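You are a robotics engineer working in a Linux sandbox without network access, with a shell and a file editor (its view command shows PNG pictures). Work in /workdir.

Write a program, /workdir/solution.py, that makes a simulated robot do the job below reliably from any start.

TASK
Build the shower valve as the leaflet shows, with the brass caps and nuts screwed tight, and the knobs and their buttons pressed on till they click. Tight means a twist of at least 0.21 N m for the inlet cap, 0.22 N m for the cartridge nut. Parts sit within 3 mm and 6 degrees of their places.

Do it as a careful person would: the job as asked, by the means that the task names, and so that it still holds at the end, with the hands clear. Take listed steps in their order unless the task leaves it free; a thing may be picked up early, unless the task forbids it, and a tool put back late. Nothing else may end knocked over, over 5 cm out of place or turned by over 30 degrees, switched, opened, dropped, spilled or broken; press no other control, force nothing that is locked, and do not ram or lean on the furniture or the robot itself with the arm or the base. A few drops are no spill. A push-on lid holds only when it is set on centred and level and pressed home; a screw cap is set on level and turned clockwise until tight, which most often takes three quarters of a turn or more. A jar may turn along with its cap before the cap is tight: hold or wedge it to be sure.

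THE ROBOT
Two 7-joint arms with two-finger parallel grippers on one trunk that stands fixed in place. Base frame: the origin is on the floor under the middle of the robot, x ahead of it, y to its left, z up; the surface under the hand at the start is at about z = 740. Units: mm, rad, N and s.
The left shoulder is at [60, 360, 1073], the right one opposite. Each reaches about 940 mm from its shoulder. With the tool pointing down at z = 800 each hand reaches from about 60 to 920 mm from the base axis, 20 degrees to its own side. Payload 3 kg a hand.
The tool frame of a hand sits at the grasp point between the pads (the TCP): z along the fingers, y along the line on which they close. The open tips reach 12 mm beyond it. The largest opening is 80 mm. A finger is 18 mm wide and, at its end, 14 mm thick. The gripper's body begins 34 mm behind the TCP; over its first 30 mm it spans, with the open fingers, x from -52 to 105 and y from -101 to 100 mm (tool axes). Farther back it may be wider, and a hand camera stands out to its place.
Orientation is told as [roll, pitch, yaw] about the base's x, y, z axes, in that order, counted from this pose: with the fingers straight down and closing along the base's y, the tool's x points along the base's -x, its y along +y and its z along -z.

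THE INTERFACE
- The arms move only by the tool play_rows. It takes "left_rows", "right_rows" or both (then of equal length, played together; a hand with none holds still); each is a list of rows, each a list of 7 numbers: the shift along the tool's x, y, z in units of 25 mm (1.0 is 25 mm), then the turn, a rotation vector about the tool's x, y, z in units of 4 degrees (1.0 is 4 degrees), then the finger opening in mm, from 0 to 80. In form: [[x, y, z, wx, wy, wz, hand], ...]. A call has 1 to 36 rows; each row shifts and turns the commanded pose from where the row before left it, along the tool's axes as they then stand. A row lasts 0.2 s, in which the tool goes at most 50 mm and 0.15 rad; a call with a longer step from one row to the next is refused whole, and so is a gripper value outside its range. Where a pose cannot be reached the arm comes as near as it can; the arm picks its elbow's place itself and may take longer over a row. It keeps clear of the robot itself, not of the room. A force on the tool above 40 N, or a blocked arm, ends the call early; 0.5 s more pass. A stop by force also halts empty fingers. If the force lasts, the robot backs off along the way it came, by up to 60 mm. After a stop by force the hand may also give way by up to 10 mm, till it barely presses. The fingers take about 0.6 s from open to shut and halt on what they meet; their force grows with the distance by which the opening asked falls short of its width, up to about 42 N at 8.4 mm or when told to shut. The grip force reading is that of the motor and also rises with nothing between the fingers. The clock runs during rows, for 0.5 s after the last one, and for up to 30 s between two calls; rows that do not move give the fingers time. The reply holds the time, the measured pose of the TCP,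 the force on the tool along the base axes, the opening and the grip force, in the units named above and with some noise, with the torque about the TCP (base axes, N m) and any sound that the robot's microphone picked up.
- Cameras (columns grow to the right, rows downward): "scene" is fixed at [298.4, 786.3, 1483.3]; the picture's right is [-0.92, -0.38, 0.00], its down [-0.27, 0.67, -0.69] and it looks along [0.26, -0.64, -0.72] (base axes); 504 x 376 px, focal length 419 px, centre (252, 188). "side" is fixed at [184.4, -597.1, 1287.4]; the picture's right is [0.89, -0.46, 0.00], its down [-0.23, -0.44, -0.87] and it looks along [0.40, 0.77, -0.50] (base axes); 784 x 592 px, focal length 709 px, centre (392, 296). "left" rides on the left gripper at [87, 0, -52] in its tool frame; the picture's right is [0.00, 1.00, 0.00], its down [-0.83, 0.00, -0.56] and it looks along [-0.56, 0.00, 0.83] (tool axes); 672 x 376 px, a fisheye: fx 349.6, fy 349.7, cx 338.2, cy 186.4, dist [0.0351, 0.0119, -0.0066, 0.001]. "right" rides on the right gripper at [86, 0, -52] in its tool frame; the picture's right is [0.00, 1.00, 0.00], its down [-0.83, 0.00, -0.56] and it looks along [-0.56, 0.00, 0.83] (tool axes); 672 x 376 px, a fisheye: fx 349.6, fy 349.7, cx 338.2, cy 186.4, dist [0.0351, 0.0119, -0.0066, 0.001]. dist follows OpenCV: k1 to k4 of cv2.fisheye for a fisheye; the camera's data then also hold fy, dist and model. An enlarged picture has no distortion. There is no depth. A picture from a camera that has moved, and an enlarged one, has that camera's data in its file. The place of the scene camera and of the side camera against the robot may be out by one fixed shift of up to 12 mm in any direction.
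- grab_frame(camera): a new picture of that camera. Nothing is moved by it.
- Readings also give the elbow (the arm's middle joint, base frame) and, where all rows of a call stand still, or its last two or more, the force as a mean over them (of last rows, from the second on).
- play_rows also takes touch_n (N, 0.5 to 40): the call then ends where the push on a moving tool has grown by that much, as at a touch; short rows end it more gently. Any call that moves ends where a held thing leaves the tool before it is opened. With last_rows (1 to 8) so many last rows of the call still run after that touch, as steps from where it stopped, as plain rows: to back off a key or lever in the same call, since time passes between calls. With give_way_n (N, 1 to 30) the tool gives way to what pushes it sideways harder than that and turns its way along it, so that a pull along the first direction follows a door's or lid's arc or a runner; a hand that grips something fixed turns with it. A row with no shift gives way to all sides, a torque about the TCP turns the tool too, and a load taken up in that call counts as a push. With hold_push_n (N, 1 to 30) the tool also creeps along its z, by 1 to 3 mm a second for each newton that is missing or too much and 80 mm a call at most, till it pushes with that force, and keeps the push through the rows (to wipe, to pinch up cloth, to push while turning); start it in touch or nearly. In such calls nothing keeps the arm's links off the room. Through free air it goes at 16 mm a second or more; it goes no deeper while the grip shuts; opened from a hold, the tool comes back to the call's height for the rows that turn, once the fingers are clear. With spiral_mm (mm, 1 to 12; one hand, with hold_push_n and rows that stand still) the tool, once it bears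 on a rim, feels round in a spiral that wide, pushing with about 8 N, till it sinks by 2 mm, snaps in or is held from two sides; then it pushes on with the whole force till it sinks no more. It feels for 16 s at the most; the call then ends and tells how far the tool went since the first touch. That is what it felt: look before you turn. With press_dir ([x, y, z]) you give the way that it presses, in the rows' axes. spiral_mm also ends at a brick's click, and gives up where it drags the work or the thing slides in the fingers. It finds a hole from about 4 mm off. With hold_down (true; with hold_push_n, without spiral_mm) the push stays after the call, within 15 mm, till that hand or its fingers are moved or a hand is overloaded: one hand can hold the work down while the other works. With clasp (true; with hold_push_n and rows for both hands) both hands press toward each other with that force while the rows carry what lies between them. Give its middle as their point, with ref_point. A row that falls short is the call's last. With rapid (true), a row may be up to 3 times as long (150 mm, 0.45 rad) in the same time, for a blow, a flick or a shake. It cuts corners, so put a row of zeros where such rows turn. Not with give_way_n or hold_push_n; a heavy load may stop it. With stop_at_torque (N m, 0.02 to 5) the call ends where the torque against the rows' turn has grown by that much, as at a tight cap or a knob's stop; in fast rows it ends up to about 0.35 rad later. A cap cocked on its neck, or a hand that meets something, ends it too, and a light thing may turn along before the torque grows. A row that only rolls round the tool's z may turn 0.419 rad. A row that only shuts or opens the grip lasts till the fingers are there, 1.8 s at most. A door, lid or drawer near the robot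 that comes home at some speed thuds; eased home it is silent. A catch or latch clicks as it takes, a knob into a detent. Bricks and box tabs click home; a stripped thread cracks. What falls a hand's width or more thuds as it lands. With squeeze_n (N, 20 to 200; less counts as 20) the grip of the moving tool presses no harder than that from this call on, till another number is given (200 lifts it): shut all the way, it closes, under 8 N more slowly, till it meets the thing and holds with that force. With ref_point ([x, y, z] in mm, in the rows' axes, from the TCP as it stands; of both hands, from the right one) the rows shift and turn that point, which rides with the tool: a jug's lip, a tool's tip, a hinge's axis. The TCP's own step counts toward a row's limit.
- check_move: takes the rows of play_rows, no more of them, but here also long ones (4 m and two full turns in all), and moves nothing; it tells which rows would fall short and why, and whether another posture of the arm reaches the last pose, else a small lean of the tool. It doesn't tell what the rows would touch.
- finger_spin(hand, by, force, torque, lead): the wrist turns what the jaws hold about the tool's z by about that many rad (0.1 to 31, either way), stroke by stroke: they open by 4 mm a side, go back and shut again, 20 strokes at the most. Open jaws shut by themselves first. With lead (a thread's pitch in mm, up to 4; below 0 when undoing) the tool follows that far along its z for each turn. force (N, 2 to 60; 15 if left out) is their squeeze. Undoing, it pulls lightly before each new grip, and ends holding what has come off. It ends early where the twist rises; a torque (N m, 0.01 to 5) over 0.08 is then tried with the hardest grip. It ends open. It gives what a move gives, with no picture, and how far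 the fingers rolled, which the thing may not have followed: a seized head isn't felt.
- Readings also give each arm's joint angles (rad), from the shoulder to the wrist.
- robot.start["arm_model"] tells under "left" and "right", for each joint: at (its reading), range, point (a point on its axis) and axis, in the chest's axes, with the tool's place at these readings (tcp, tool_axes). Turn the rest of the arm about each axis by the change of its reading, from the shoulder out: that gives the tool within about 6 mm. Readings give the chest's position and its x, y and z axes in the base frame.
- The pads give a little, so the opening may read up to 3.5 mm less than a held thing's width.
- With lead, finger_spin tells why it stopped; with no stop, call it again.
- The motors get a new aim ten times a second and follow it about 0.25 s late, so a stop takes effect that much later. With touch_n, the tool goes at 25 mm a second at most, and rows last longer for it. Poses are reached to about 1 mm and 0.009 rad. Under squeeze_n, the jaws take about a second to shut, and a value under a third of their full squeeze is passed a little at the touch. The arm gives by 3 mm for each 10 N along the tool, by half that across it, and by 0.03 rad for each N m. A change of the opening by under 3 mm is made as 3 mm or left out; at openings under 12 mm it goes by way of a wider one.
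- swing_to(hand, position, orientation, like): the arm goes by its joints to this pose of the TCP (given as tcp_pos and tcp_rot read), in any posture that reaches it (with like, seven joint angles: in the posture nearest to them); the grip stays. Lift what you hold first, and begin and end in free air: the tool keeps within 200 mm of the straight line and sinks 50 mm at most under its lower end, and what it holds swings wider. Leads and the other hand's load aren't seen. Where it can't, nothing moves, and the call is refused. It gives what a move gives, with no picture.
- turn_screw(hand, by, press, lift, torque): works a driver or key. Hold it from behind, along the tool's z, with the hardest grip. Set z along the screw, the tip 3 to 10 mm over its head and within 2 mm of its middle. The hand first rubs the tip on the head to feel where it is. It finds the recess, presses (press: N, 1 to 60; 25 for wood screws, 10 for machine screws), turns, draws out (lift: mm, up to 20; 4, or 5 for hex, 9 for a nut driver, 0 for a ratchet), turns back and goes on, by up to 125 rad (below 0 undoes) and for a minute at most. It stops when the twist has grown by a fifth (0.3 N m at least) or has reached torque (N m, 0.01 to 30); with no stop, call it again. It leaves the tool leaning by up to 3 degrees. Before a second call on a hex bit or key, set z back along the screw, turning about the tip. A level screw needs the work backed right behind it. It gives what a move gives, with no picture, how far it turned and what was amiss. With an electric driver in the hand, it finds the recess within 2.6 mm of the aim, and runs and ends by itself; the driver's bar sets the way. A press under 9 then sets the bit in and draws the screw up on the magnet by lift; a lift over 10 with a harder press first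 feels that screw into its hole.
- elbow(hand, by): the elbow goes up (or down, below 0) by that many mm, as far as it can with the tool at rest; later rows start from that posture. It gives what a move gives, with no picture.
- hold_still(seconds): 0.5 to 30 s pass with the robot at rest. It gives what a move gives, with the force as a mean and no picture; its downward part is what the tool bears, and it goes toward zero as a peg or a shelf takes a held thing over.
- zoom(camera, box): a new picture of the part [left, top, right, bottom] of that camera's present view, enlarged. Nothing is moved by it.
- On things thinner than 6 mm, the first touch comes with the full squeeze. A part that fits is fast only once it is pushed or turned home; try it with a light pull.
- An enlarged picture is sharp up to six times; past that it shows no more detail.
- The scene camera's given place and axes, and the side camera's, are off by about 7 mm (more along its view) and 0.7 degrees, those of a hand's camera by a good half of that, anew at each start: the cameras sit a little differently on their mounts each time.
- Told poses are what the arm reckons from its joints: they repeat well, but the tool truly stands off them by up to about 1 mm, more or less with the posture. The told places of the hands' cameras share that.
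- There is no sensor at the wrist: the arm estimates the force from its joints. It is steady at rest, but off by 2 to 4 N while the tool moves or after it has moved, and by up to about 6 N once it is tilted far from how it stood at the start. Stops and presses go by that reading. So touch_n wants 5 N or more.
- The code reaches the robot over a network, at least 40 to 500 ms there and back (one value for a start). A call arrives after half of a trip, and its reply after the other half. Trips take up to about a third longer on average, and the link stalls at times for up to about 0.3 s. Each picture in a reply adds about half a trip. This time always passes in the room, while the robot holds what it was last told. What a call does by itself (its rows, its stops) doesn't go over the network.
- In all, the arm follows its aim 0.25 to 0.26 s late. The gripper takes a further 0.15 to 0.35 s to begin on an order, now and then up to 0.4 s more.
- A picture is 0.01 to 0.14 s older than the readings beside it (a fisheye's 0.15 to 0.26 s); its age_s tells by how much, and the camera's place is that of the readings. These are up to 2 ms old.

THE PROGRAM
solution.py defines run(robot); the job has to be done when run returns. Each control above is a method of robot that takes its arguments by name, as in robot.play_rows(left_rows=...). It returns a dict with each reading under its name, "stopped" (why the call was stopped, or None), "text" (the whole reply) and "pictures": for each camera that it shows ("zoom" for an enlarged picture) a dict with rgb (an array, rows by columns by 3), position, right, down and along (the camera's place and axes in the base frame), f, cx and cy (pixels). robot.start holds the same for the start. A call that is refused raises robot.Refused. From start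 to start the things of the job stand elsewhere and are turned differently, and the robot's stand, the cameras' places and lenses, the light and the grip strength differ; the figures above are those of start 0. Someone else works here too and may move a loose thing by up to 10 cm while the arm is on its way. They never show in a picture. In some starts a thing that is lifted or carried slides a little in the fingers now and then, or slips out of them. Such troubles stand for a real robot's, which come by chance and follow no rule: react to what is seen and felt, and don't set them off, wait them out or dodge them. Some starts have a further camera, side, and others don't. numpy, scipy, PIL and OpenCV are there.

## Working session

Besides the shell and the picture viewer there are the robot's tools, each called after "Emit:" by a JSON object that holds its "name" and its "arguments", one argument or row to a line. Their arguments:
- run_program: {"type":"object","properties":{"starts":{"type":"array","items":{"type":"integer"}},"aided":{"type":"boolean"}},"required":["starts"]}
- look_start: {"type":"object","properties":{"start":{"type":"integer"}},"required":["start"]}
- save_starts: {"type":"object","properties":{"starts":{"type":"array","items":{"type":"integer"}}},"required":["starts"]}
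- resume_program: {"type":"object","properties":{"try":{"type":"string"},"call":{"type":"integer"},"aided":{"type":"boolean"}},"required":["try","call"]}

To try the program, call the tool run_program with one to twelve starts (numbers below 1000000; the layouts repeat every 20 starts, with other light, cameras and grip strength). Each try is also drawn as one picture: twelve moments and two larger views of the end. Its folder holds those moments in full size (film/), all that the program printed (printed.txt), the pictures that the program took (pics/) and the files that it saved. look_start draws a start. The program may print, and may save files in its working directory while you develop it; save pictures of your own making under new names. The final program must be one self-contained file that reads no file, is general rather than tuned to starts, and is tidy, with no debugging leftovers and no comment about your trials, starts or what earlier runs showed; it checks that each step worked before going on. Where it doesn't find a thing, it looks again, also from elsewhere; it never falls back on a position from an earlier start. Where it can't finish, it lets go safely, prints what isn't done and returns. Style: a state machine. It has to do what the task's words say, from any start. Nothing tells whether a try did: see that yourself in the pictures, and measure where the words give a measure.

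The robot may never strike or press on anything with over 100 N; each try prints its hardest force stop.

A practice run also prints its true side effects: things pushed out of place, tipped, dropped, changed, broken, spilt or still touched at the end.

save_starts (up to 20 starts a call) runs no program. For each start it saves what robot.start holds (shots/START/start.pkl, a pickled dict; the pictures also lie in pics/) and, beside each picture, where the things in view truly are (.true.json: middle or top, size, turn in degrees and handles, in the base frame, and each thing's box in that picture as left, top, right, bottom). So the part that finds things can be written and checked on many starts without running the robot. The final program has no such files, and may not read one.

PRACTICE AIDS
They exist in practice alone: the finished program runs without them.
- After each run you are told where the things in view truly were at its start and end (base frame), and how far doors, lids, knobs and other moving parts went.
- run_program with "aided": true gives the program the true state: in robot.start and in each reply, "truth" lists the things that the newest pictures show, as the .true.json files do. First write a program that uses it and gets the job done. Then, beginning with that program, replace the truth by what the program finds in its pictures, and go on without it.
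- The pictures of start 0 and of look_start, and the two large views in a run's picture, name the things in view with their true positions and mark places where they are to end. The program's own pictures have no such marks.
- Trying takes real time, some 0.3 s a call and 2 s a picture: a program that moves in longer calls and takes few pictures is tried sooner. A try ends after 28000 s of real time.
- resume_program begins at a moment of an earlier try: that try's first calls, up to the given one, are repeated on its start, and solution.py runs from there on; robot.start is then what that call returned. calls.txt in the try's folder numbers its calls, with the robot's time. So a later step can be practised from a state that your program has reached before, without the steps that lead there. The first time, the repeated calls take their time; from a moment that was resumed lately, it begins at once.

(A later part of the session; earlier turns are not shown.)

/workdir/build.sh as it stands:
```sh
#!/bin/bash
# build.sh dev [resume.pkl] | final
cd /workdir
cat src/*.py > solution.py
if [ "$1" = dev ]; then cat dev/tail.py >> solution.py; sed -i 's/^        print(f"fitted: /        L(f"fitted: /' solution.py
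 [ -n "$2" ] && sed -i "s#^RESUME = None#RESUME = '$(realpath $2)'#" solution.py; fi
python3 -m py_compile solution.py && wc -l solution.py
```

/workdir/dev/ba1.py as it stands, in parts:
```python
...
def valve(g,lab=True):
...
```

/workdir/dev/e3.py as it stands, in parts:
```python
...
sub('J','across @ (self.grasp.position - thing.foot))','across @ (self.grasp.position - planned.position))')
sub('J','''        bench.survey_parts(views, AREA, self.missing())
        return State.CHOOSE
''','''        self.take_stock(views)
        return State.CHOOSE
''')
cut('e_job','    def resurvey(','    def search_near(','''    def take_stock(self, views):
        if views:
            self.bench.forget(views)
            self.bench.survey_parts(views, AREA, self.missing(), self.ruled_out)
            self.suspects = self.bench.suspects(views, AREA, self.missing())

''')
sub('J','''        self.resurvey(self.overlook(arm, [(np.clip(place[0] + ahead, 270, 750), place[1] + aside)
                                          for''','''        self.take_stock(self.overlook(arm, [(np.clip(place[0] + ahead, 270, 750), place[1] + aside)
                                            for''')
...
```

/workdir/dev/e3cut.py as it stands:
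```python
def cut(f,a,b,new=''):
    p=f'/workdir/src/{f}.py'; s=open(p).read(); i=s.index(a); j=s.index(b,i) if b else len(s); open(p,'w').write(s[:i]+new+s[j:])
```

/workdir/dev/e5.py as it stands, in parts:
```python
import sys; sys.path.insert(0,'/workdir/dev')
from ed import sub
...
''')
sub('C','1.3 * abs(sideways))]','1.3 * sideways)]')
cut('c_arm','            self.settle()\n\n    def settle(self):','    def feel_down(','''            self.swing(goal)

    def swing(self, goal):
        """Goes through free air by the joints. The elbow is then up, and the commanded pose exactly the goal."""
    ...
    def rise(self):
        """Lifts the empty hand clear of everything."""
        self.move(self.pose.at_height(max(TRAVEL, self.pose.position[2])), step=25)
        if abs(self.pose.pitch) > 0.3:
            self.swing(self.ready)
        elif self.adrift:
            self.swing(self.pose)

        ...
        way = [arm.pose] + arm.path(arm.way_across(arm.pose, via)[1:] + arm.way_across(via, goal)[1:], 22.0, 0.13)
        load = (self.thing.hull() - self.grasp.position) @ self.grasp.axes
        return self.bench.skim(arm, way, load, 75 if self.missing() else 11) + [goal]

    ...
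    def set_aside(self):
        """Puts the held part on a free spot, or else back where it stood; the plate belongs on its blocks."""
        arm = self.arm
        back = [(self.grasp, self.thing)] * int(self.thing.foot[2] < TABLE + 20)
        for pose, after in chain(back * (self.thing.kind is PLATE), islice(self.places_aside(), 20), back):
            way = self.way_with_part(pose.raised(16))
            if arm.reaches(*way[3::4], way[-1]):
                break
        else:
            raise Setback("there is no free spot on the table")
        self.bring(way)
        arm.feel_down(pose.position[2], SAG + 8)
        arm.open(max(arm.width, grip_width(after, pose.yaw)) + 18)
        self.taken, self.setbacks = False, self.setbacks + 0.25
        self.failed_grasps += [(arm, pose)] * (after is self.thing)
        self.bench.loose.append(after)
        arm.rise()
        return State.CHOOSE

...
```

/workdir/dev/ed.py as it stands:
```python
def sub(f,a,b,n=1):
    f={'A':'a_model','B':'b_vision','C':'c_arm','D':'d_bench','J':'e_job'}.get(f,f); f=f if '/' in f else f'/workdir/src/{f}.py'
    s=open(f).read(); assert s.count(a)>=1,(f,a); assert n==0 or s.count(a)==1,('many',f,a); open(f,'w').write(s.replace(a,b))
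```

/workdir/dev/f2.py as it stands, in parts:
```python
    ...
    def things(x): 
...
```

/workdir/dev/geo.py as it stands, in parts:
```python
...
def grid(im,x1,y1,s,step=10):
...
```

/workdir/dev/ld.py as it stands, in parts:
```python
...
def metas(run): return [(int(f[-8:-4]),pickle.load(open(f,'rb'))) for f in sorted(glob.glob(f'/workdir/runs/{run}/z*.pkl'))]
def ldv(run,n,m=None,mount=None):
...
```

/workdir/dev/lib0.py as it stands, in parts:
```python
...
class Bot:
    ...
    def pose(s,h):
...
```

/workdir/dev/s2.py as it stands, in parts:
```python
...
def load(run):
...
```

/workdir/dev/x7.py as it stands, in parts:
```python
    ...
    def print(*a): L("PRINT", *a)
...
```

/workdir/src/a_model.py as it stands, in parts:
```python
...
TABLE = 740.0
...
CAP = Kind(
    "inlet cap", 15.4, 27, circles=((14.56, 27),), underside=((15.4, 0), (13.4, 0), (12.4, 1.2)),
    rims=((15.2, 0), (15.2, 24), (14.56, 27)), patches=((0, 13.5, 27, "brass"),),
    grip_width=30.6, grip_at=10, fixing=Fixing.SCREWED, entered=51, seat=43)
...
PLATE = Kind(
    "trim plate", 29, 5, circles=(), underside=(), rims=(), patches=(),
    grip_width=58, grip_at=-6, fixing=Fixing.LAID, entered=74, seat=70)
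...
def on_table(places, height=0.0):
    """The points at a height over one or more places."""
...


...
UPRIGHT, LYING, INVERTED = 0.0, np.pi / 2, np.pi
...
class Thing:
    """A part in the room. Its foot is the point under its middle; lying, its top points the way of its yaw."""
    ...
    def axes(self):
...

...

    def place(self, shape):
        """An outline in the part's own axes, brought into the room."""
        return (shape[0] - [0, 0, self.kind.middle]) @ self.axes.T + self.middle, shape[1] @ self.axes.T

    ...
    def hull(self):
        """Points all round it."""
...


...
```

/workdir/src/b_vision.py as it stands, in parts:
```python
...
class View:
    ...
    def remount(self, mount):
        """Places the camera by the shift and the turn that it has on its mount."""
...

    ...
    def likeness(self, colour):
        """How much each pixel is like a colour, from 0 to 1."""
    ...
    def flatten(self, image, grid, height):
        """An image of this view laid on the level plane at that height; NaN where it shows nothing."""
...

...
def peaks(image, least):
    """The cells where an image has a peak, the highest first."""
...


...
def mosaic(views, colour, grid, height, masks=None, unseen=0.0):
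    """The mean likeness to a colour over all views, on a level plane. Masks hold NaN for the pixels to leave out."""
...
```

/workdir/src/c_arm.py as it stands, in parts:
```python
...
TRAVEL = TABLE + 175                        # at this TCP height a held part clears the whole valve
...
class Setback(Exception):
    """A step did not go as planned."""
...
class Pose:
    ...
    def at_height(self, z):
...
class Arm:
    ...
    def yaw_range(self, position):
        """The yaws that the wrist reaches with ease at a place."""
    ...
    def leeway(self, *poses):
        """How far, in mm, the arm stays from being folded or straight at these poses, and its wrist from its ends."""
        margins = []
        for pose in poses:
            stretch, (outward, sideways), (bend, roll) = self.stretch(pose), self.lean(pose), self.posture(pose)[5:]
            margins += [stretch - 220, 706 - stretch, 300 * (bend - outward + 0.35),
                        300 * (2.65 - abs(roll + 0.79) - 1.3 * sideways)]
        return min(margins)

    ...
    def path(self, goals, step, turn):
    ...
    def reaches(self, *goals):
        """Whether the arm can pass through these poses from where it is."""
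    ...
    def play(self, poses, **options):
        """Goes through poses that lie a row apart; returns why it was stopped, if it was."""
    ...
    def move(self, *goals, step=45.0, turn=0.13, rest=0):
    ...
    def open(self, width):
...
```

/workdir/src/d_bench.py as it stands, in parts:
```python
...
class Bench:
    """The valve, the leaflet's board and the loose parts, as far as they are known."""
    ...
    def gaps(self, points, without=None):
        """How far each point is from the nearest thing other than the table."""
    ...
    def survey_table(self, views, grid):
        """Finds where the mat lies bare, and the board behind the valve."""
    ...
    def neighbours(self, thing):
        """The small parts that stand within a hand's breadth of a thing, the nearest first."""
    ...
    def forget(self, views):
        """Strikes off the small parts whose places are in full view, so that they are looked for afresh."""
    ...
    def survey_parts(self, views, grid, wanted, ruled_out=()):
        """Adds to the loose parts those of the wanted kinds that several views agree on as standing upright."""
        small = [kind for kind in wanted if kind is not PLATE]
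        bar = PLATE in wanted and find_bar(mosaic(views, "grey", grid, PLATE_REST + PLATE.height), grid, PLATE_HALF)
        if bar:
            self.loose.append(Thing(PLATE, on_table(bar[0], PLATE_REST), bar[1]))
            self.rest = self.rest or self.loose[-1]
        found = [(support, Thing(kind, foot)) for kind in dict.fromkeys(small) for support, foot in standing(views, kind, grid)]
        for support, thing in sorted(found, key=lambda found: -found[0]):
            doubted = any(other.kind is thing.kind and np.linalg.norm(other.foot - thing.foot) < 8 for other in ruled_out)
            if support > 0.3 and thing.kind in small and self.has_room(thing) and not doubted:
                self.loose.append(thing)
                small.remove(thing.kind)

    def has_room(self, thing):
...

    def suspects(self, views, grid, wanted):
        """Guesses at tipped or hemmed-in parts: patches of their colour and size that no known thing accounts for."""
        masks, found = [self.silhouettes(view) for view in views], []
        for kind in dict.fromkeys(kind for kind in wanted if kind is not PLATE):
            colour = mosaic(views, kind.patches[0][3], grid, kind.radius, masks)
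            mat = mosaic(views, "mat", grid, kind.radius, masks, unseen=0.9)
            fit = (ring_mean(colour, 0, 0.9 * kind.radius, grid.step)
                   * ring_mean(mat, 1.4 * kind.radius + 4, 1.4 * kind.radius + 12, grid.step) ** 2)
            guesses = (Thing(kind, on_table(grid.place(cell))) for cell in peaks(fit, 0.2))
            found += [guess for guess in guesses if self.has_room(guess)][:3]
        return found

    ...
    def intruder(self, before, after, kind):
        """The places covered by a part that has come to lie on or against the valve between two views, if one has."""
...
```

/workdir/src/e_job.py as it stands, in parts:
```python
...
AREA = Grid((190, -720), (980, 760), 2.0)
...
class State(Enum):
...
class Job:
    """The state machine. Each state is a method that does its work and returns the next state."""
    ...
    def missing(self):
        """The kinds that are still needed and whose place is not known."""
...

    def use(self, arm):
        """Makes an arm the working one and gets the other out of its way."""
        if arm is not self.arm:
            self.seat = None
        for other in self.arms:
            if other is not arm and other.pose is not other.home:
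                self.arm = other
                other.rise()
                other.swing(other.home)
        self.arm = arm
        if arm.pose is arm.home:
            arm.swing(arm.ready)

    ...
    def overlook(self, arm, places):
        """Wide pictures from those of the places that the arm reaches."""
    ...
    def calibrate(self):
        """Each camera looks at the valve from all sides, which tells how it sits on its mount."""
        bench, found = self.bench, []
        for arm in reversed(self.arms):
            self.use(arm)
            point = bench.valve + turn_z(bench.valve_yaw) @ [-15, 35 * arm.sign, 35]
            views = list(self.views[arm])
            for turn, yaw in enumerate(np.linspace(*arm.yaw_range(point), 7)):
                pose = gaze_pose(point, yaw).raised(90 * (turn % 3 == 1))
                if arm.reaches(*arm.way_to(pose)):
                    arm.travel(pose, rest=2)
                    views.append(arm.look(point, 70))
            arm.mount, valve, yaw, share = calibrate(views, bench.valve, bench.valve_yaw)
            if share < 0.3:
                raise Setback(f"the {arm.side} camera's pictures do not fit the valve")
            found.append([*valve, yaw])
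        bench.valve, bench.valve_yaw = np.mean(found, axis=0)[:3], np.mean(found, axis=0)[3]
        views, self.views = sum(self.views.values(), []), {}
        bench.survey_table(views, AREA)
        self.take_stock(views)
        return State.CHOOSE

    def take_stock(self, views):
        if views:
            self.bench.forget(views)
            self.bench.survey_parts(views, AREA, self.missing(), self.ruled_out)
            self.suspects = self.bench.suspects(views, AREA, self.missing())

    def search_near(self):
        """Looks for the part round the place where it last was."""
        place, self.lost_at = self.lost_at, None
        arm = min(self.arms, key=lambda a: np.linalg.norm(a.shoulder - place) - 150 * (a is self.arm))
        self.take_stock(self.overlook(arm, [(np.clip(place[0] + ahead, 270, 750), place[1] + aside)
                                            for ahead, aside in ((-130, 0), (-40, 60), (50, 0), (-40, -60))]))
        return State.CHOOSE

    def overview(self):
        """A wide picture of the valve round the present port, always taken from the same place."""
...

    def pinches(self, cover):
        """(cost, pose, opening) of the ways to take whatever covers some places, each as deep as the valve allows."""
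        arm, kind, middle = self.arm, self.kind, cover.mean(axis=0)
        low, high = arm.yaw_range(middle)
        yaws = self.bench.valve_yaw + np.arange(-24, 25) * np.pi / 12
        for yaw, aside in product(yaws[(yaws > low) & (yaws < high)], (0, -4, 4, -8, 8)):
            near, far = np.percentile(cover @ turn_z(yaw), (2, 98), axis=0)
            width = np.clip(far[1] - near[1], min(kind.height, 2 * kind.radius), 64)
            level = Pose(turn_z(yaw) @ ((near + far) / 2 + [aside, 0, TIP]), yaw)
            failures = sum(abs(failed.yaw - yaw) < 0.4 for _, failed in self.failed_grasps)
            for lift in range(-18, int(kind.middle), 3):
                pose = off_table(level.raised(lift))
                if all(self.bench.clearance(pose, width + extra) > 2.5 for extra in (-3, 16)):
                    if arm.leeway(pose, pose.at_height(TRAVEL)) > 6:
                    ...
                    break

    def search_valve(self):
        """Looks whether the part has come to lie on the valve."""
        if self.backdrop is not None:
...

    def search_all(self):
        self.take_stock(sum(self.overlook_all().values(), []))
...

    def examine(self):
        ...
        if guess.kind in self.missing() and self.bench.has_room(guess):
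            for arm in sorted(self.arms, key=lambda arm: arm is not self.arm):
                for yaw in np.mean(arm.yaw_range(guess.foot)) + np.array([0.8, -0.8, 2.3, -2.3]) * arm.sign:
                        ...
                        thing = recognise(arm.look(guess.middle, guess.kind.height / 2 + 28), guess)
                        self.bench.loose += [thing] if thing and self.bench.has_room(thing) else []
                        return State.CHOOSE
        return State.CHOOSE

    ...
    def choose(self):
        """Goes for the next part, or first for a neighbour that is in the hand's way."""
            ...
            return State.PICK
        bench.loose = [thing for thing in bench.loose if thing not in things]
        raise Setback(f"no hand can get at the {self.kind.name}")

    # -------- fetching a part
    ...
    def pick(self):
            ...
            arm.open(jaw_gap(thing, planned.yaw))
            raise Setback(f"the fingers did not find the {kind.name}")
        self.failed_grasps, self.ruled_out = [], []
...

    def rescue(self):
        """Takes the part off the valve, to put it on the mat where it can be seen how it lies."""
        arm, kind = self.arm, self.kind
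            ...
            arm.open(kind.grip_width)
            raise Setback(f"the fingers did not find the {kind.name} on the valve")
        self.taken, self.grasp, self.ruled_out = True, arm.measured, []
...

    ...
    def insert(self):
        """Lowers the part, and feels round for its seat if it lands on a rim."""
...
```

```bash
cd /workdir && cp -r src dev/src_v7 && cat > dev/e6.py <<'EOF'
import sys; sys.path.insert(0,'/workdir/dev')
from ed import sub
from e3cut import cut
sub('A','''    def place(self, shape):''','''    def resembles(self, others):
        """Whether one of some other things is of its kind, at its place, and upright or tipped like it."""
        return any(other.kind is self.kind and (other.tilt == UPRIGHT) == (self.tilt == UPRIGHT)
                   and np.linalg.norm(other.foot - self.foot) < 10 for other in others)

    def place(self, shape):''')
sub('D','''            doubted = any(other.kind is thing.kind and np.linalg.norm(other.foot - thing.foot) < 8 for other in ruled_out)
            if support > 0.3 and thing.kind in small and self.has_room(thing) and not doubted:''','''            if support > 0.3 and thing.kind in small and self.has_room(thing) and not thing.resembles(ruled_out):''')
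sub('D','def suspects(self, views, grid, wanted):','def suspects(self, views, grid, wanted, ruled_out=()):')
sub('D','''            guesses = (Thing(kind, on_table(grid.place(cell))) for cell in peaks(fit, 0.2))
            found += [guess for guess in guesses if self.has_room(guess)][:3]''','''            guesses = (Thing(kind, on_table(grid.place(cell)), tilt=LYING) for cell in peaks(fit, 0.2))
            found += [guess for guess in guesses if self.has_room(guess) and not guess.resembles(ruled_out)][:3]''')
sub('J','''        self.take_stock(views)
        return State.CHOOSE

    def take_stock(self, views):
        if views:
            self.bench.forget(views)
            self.bench.survey_parts(views, AREA, self.missing(), self.ruled_out)
            self.suspects = self.bench.suspects(views, AREA, self.missing())
''','''        bench.survey_parts(views, AREA, self.missing())
        self.suspects = bench.suspects(views, AREA, self.missing())
        return State.CHOOSE

    def take_stock(self, views):
        """Looks for the parts afresh in some wide pictures. One at a new place counts only once it is examined."""
        bench, known = self.bench, self.bench.loose
        if views:
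            bench.forget(views)
            bench.survey_parts(views, AREA, self.missing(), self.ruled_out)
            moved = [thing for thing in bench.loose if thing.kind is not PLATE and not thing.resembles(known)]
            bench.loose = [thing for thing in bench.loose if thing not in moved]
            self.suspects = moved + bench.suspects(views, AREA, self.missing(), self.ruled_out)
''')
cut('e_job','    def pinches(self, cover):','        low, high = arm.yaw_range(middle)','''    def pinches(self, arm, cover):
        """(cost, pose, opening) of the ways to take whatever covers some places, each as deep as the valve allows."""
        kind, middle = self.kind, cover.mean(axis=0)
''')
cut('e_job','    def search_valve(self):','    def search_all(','''    def plan_rescue(self, arm, cover):
        """Settles on a pinch with which an arm takes whatever covers some places; False if there is none."""
        options = list(self.pinches(arm, cover))
        if options:
            self.use(arm)
            _, self.grasp, arm.opening = min(options, key=lambda option: option[0])
        return bool(options)

    def search_valve(self):
        """Looks whether the part has come to lie on the valve."""
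        if self.backdrop is not None:
            arm, before = self.backdrop
            self.use(arm)
            cover = self.bench.intruder(before, self.overview(), self.kind)
            if cover is not None and self.plan_rescue(arm, cover):
                return State.RESCUE
        return State.SEARCH_ALL

''')
sub('J','''                        self.bench.loose += [thing] if thing and self.bench.has_room(thing) else []
''','''                        if thing and self.bench.has_room(thing):
                            self.bench.loose.append(thing)
                        else:
                            self.ruled_out.append(guess)
''')
sub('J','''        bench.loose = [thing for thing in bench.loose if thing not in things]
        raise Setback(f"no hand can get at the {self.kind.name}")
''','''        bench.loose.remove(things[0])
        cover = on_table(things[0].hull(), things[0].middle[2] - TABLE)
        if self.kind is not PLATE and any(self.plan_rescue(arm, cover) for arm in self.arms_by_nearness(things[0].foot)):
            return State.RESCUE
        raise Setback(f"no hand can get at the {self.kind.name}")
''')
sub('J','''    def use(self, arm):''','''    def arms_by_nearness(self, place):
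        """The arms, first the one that is handier for a place."""
        return sorted(self.arms, key=lambda arm: np.linalg.norm(arm.shoulder - place) - 150 * (arm is self.arm))

    def use(self, arm):''')
sub('J','''        arm = min(self.arms, key=lambda a: np.linalg.norm(a.shoulder - place) - 150 * (a is self.arm))
        self.take_stock(self.overlook(arm, [(np.clip(place[0] + ahead, 270, 750), place[1] + aside)
                                            for ahead, aside in ((-130, 0), (-40, 60), (50, 0), (-40, -60))]))
''','''        stations = [(np.clip(place[0] + ahead, 270, 750), place[1] + aside)
                    for ahead, aside in ((-130, 0), (-40, 60), (50, 0), (-40, -60))]
        self.take_stock(self.overlook(self.arms_by_nearness(place)[0], stations))
''')
sub('J','for arm in sorted(self.arms, key=lambda arm: arm is not self.arm):','for arm in self.arms_by_nearness(guess.foot):')
sub('J','''        """Takes the part off the valve, to put it on the mat where it can be seen how it lies."""''','''        """Takes the part off the valve or out of a tight place, to put it where it can be seen and taken well."""''')
sub('J','did not find the {kind.name} on the valve','did not find the {kind.name}')
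sub('J','''        load = (self.thing.hull() - self.grasp.position) @ self.grasp.axes
''','''        load = (np.vstack([self.thing.hull(), self.thing.foot]) - self.grasp.position) @ self.grasp.axes
''')
sub('J','if arm.reaches(*way[3::4], way[-1]):','if arm.reaches(*way[3::4], pose, pose.at_height(TRAVEL)):')
sub('C','''        """How far, in mm, the arm stays from being folded or straight at these poses, and its wrist from its ends."""''','''        """How far, in mm, these poses leave the arm from folded or straight, the wrist from its ends and the trunk."""''')
sub('C','''1.3 * sideways)]
''','''1.3 * sideways)]
            if abs(pose.pitch) > 0.3:
                margins.append(pose.position[0] - 207 * pose.axes[0, 2] - 225)
''')
sub('C','''        self.move(self.pose.at_height(max(TRAVEL, self.pose.position[2])), step=25)
        if abs(self.pose.pitch) > 0.3:''','''        stop = self.play(self.path([self.pose.at_height(max(TRAVEL, self.pose.position[2]))], 25.0, 0.1))
        if stop and stop != "out of reach":
            raise Setback(f"the {self.side} arm was stopped: {stop}")
        if stop or abs(self.pose.pitch) > 0.3:''')
EOF
python3 dev/e6.py && ./build.sh final && cd dev && python3 - <<'EOF'
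from p1 import *
b,n=bench(sorted(glob.glob('/workdir/runs/048_start64/s0*.pkl'))[-1]); print(b.board, b.gaps(np.array([[757,-175,740.],[748,62,740]])))
b,n=bench(sorted(glob.glob('/workdir/runs/048_start67/s0*.pkl'))[-1]); print(b.board, n,[ (t.kind.name,t.foot,t.tilt) for t in b.loose if t.kind is CAP])
class R:
    Refused=KeyError
    start=pickle.load(open(sorted(glob.glob('/workdir/shots/*/start.pkl'))[0],'rb'))
j=Job(R); j.bench=b; j.use=lambda a: setattr(j,'arm',a)
for a in j.arms: a.reaches=lambda *g: True
print(j.choose(), j.arm.side, j.grasp, j.arm.opening)
EOF
timeout 550 python3 p5.py 0 80
```

```text
1771 solution.py
(array([941.99, -68.2 ]), array([1., 0.]), np.float32(759.0)) [162.65 145.  ]
(array([737.69, 198.34]), array([1.  , 0.02]), np.float32(237.0)) 5 [('inlet cap', array([506.78, -60.23, 740.  ]), 1.5707963267948966)]
State.RESCUE left Pose(position=array([506.78, -60.23, 753.7 ]), yaw=np.float64(-1.8323249515831186), pitch=0.0) 52.76379800900446
gauze strain [526. 316.] 3.1 ['l p-0.6 s0.3>p0.9 s0.6 d28', 'r p-0.6 s0.1>p0.9 s0.6 d626', 'ok'] 2.4s
gauze strain [470. 148.] 1.6 ['l p0.6 s0.5>p0.6 s0.4 d198', 'l p-0.6 s0.4>p0.9 s0.8 d337', 'ok'] 1.4s
check valve [ 414. -356.] 1.6 ['l p-0.6 s0.1>p-0.6 s0.5 d336', 'l p0.9 s0.3>p-0.6 s0.4 d63', 'ok'] 1.2s
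inlet cap [ 358. -188.] 1.6 ['l p0.0 s0.0>p0.0 s0.0 d56', 'l p-0.6 s0.4>p0.9 s0.6 d0', 'ok'] 1.2s
check valve [ 610. -300.] 3.1 ['r p0.9 s0.6>p-0.6 s0.4 d342', 'l p0.9 s0.5>p-0.6 s0.4 d63', 'ok'] 2.1s
inlet cap [442. -48.] 3.1 ['l p-0.6 s0.4>p0.9 s0.8 d539', 'l p-0.6 s0.5>p0.9 s0.6 d63', 'ok'] 3.0s
check valve [ 358. -216.] 3.1 ['r p-0.6 s0.1>p0.9 s0.7 d79', 'r p-0.6 s0.5>p0.9 s0.3 d63', 'ok'] 2.7s
check valve [610. -76.] 1.6 ['r p0.6 s0.5>p0.6 s0.1 d219', 'r p-0.6 s0.5>p0.9 s0.6 d89', 'ok'] 1.3s
gauze strain [ 722. -244.] 1.6 ['r p0.0 s0.0>p0.0 s0.0 d0', 'r p-0.6 s0.5>p0.9 s0.6 d56', 'ok'] 1.9s
chrome sleev [498. 204.] 1.6 ['l p0.0 s0.0>p0.0 s0.0 d0', 'l p0.9 s0.7>p-0.6 s0.3 d0', 'ok'] 1.9s
67 ok 1.0 steps [ 0 34 33] time 1.4346100607914711 3.1707754135131836
```

```bash
cd /workdir/dev && python3 - <<'EOF'
from p1 import *
for d in sorted(glob.glob('/workdir/runs/0[34]*')):
    F=sorted(glob.glob(d+'/s0*.pkl'))
    if not F: continue
    try: x=pickle.load(open(F[0],'rb')); print(d[14:], x[1][:2].round(), x[3] and (x[3][0].round(), x[3][1].round(2), round(float(x[3][2]))))
    except Exception as e: print(d,e)
EOF
cat r5.py | head -20
```

```text
030_start3 [530.  -0.] (array([791., 134.]), array([ 1.  , -0.09]), 239)
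030_start4 [430.  50.] (array([942., 346.]), array([ 1., -0.]), 759)
030_start6 [480.  50.] (array([754.,  43.]), array([1.  , 0.02]), 232)
030_start7 [480. 100.] (array([740.,  80.]), array([1.  , 0.02]), 235)
030_start8 [580. -50.] (array([852., -75.]), array([ 1., -0.]), 230)
033_start22 [580.  -0.] (array([ 858., -164.]), array([1.  , 0.05]), 232)
033_start27 [480. 100.] (array([739., 172.]), array([1.  , 0.02]), 232)
035_start22 [580.  -0.] (array([ 858., -164.]), array([1.  , 0.05]), 232)
036_start22 [580.  -0.] (array([ 858., -164.]), array([1.  , 0.05]), 232)
037_start22 [580.  -0.] (array([ 858., -164.]), array([1.  , 0.05]), 232)
038_start40 [630. 100.] (array([899.,  21.]), array([1.  , 0.09]), 233)
038_start41 [480.   0.] (array([735., 128.]), array([0.99, 0.17]), 244)
038_start8 [580. -50.] (array([852., -73.]), array([ 1., -0.]), 230)
039_start42 [580.  -1.] (array([850., -15.]), array([1.  , 0.05]), 232)
039_start43 [530.  -0.] (array([785.,  72.]), array([ 1.  , -0.09]), 239)
040_start42 [580.  -1.] (array([853., -71.]), array([1.  , 0.05]), 232)
040_start43 [530.  -0.] (array([784.,  64.]), array([ 1.  , -0.09]), 239)
041_start44 [430.  50.] (array([942., 183.]), array([ 1., -0.]), 759)
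041_start45 [530. 150.] (array([810., 126.]), array([ 1.  , -0.05]), 234)
041_start46 [480.  50.] (array([753.,  47.]), array([1.  , 0.03]), 231)
041_start47 [480. 100.] (array([740.,  87.]), array([1.  , 0.02]), 234)
042_start46 [480.  50.] (array([753.,  21.]), array([1.  , 0.03]), 231)
042_start48 [580. -50.] (array([852., -55.]), array([ 1., -0.]), 230)
042_start49 [580.  -0.] (array([ 821., -119.]), array([ 0.99, -0.1 ]), 239)
042_start50 [530.   0.] (array([779., 117.]), array([ 1.  , -0.05]), 235)
044_start51 [580. -49.] (array([802., -75.]), array([ 1.  , -0.01]), 231)
044_start52 [ 480. -100.] (array([699.,  -1.]), array([ 1.  , -0.04]), 232)
045_start54 [580.   0.] (array([ 849., -135.]), array([0.98, 0.19]), 245)
045_start55 [580. 100.] (array([861., 140.]), array([ 1.  , -0.07]), 235)
045_start56 [630. 100.] (array([872.,  90.]), array([1., 0.]), 229)
045_start57 [480.  50.] (array([731.,  33.]), array([1.  , 0.04]), 233)
045_start58 [630. -50.] (array([ 862., -175.]), array([ 1., -0.]), 229)
045_start59 [531. -50.] (array([791.,  84.]), array([1.  , 0.07]), 237)
046_start60 [631. 101.] (array([887., 159.]), array([1.  , 0.09]), 233)
046_start61 [480.  -0.] (array([733., 141.]), array([0.99, 0.17]), 244)
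046_start62 [580.  -0.] (array([ 855., -117.]), array([1.  , 0.05]), 233)
046_start63 [530.  -0.] (array([790., 122.]), array([ 1.  , -0.09]), 240)
047_start60 [631. 101.] (array([899.,  36.]), array([1.  , 0.09]), 233)
047_start61 [480.  -0.] (array([750.,  41.]), array([0.99, 0.17]), 244)
047_start62 [580.  -0.] (array([853., -81.]), array([1.  , 0.05]), 233)
047_start63 [530.  -1.] (array([788., 106.]), array([ 1.  , -0.09]), 240)
048_start64 [430.  49.] (array([942., -68.]), array([1., 0.]), 759)
048_start65 [530. 150.] (array([817., 248.]), array([ 1.  , -0.05]), 234)
048_start66 [480.  50.] (array([ 757., -104.]), array([1.  , 0.03]), 232)
048_start67 [480. 100.] (array([738., 198.]), array([1.  , 0.02]), 237)
from p1 import *
# suspects on the search views after practice drops
import re
for run in sys.argv[1:]:
    M=metas(run); S=sorted(glob.glob(f'/workdir/runs/{run}/s[0-9]*.pkl')); groups=[]
    for n,m in M:
        if m['state']=='search_near' and m['tcp'][2]>1055:
            if groups and n-groups[-1][-1][0]<6: groups[-1].append((n,m))
            else: groups.append([(n,m)])
    for g in groups:
        b,n=bench([f for f in S if int(f[-8:-4])<=g[0][0]][-1]); V=[ldv(run,*x) for x in g]
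        def missing():
            k=[k for k,_ in LEAFLET[n:]]
            for t in b.loose: k.remove(t.kind)
            return k
        t0=time.time(); b.forget(V); b.survey_parts(V,AREA,missing()); Q=b.suspects(V,AREA,missing()); T={(t['name'],tuple(t['centre'])):t for v in V for t in v.m['truth']}.values()
        d=lambda x:min([np.hypot(*(np.array(t['centre'])-x.foot)[:2]) for t in T if t['name']==x.kind.name]+[999])
        print(run[4:],g[0][0],'%.0fs'%(time.time()-t0),[k.name[:9] for k in missing()],[(x.kind.name[:9],int(d(x))) for x in Q],'WRONG'*any(d(x)>12 and d(x)<999 for x in b.loose if x.kind is LEAFLET[n][0] and any(v.shows(v.project(x.foot)) for v in V)))
```

```bash
cd /workdir/dev && cat > b1.py <<'EOF'
from p1 import *
ims=[]
for run in sys.argv[1:]:
    V=[ldv(run,n,m) for n,m in metas(run) if m['state']=='survey']; cal=pickle.load(open(sorted(glob.glob(f'/workdir/runs/{run}/s0*.pkl'))[0],'rb'))
    for v in V: mo,ma=cal[8][v.m['side']=='right']; v.mat=ma; v.remount(mo)
    b=Bench(); b.valve=cal[1]; b.survey_table(V,AREA); mat=mosaic(V,'mat',AREA,0,unseen=0.5); im=np.dstack([(mat*255).astype(np.uint8)]*3)
    if b.board:
        f,k,h=b.board; s=np.array([-k[1],k[0]]); P=[((f+a*h*s-AREA.low)/2)[::-1].astype(int) for a in (1,-1)]; cv2.line(im,tuple(map(int,P[0])),tuple(map(int,P[1])),(255,0,0),2)
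    print(run,b.board); ims.append(im[::-1,::-1])
Image.fromarray(np.vstack(ims)).save('o.png')
EOF
python3 b1.py 048_start64 048_start66
```

```text
048_start64 (array([941.99, -68.2 ]), array([1., 0.]), np.float32(759.0))
048_start66 (array([ 756.75, -104.08]), array([1.  , 0.03]), np.float32(232.0))
```

View /workdir/dev/o.png

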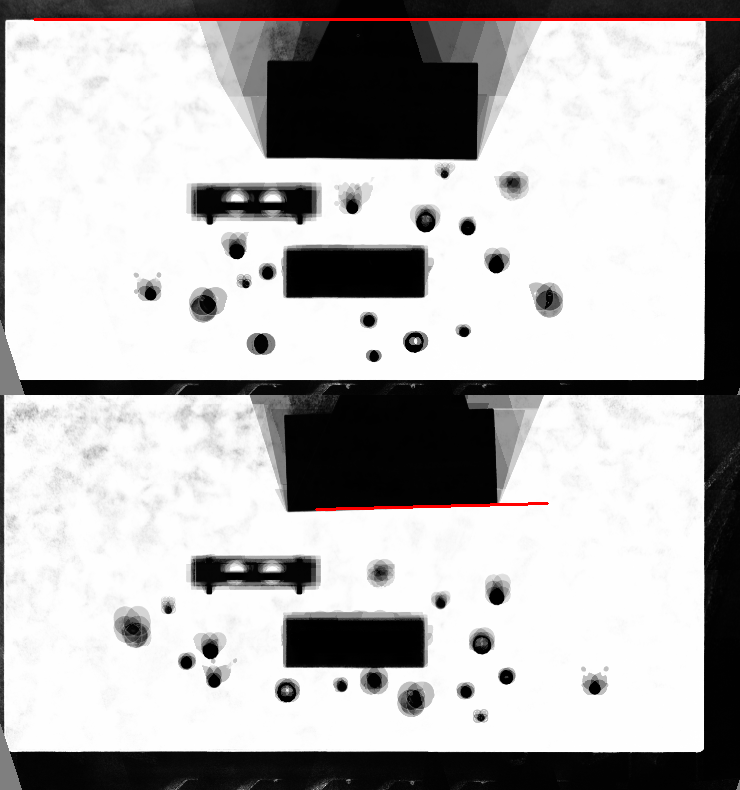

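```bash
cd /workdir/dev && python3 - <<'EOF'
from ed import sub
from e3cut import cut
cut('d_bench','        covered = (mat < 0.2) & np.any(','    def neighbours(','''        seen = np.any([np.isfinite(view.flatten(view.likeness("mat"), grid, 0)) for view in views], axis=0)
        behind = np.abs(grid.low[0] + grid.step * np.arange(len(mat)) - self.valve[0] - 260) < 160
        covered = (mat < 0.2) & seen & behind[:, None]
        covered = cv2.morphologyEx(covered.astype(np.uint8), cv2.MORPH_OPEN, np.ones((1, 80), np.uint8))
        _, labels, stats, _ = cv2.connectedComponentsWithStats(covered)
        wide = [i for i, stat in enumerate(stats) if i and stat[cv2.CC_STAT_WIDTH] * grid.step > 300]
        if wide:
            board = labels == max(wide, key=lambda i: stats[i, cv2.CC_STAT_AREA])
            columns = np.flatnonzero(board.any(axis=0))
            xs, ys = grid.place(np.column_stack([board.argmax(axis=0)[columns], columns])).T
            slope, offset, _, _ = theilslopes(xs, ys)
            middle = np.array([offset + slope * ys.mean(), ys.mean()])
            self.board = (middle, np.array([1, -slope]) / np.hypot(1, slope), np.ptp(ys) / 2 + 15)

''')
sub('A','from scipy.spatial.transform import Rotation\n','from scipy.spatial.transform import Rotation\nfrom scipy.stats import theilslopes\n')
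EOF
python3 b1.py 045_start54 045_start55 045_start56 045_start57 045_start58 045_start59 047_start60 047_start62 047_start63 048_start65 048_start66 048_start67; python3 b1.py 048_start64 047_start61
```

```text
045_start54 (array([837., -57.]), array([0.99, 0.17]), np.float64(240.0))
045_start55 (array([861., 141.]), array([ 1.  , -0.06]), np.float64(230.0))
045_start56 (array([872.,  51.]), array([ 1., -0.]), np.float64(224.0))
045_start57 (array([730.,  23.]), array([1.  , 0.04]), np.float64(228.0))
045_start58 (array([ 862., -171.]), array([ 1., -0.]), np.float64(224.0))
045_start59 (array([794.,  45.]), array([1.  , 0.06]), np.float64(232.0))
047_start60 (array([892.,  95.]), array([1.  , 0.08]), np.float64(228.0))
047_start62 (array([854., -87.]), array([1.  , 0.04]), np.float64(228.0))
047_start63 (array([792., 133.]), array([ 1.  , -0.08]), np.float64(234.0))
048_start65 (array([810., 123.]), array([ 1.  , -0.05]), np.float64(228.0))
048_start66 (array([754., -21.]), array([1.  , 0.02]), np.float64(226.0))
048_start67 (array([738., 198.]), array([1.  , 0.02]), np.float64(227.0))
048_start64 (array([664.,  16.]), array([ 1.  , -0.01]), np.float64(225.0))
047_start61 (array([742., 106.]), array([0.99, 0.15]), np.float64(239.0))
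```

View /workdir/dev/o.png

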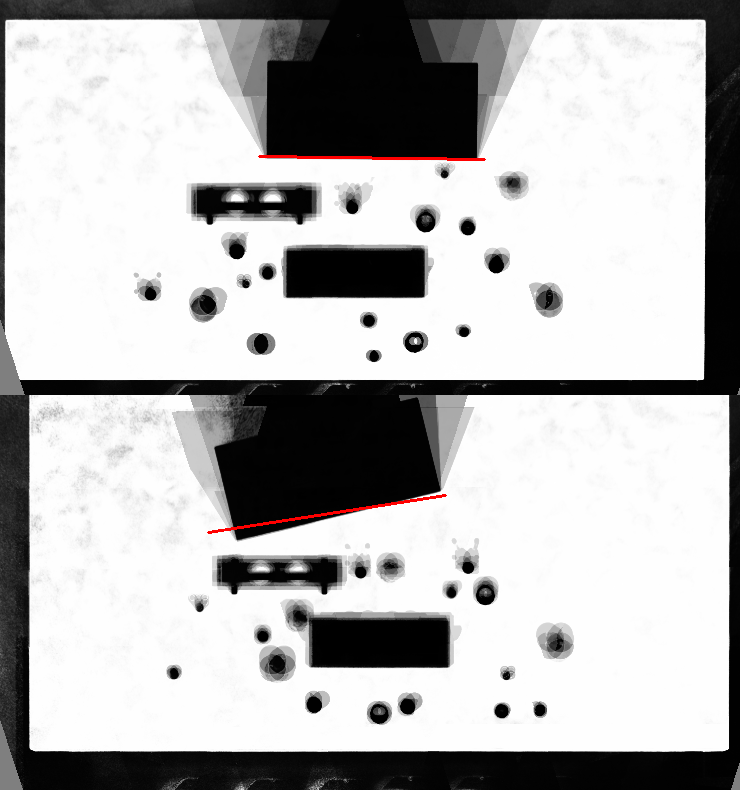

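```bash
cd /workdir; ls; wc -l src/*; cat build.sh; ls runs | tail -20
```

```text
__pycache__
build.sh
dev
pics
runs
shots
solution.py
src
start0
truth0.py
  209 src/a_model.py
  336 src/b_vision.py
  292 src/c_arm.py
  239 src/d_bench.py
  696 src/e_job.py
 1772 total
#!/bin/bash
# build.sh dev [resume.pkl] | final
cd /workdir
cat src/*.py > solution.py
if [ "$1" = dev ]; then cat dev/tail.py >> solution.py; sed -i 's/^        print(f"fitted: /        L(f"fitted: /' solution.py
 [ -n "$2" ] && sed -i "s#^RESUME = None#RESUME = '$(realpath $2)'#" solution.py; fi
python3 -m py_compile solution.py && wc -l solution.py
044_start51
044_start52
045_start54
045_start55
045_start56
045_start57
045_start58
045_start59
046_start60
046_start61
046_start62
046_start63
047_start60
047_start61
047_start62
047_start63
048_start64
048_start65
048_start66
048_start67
```

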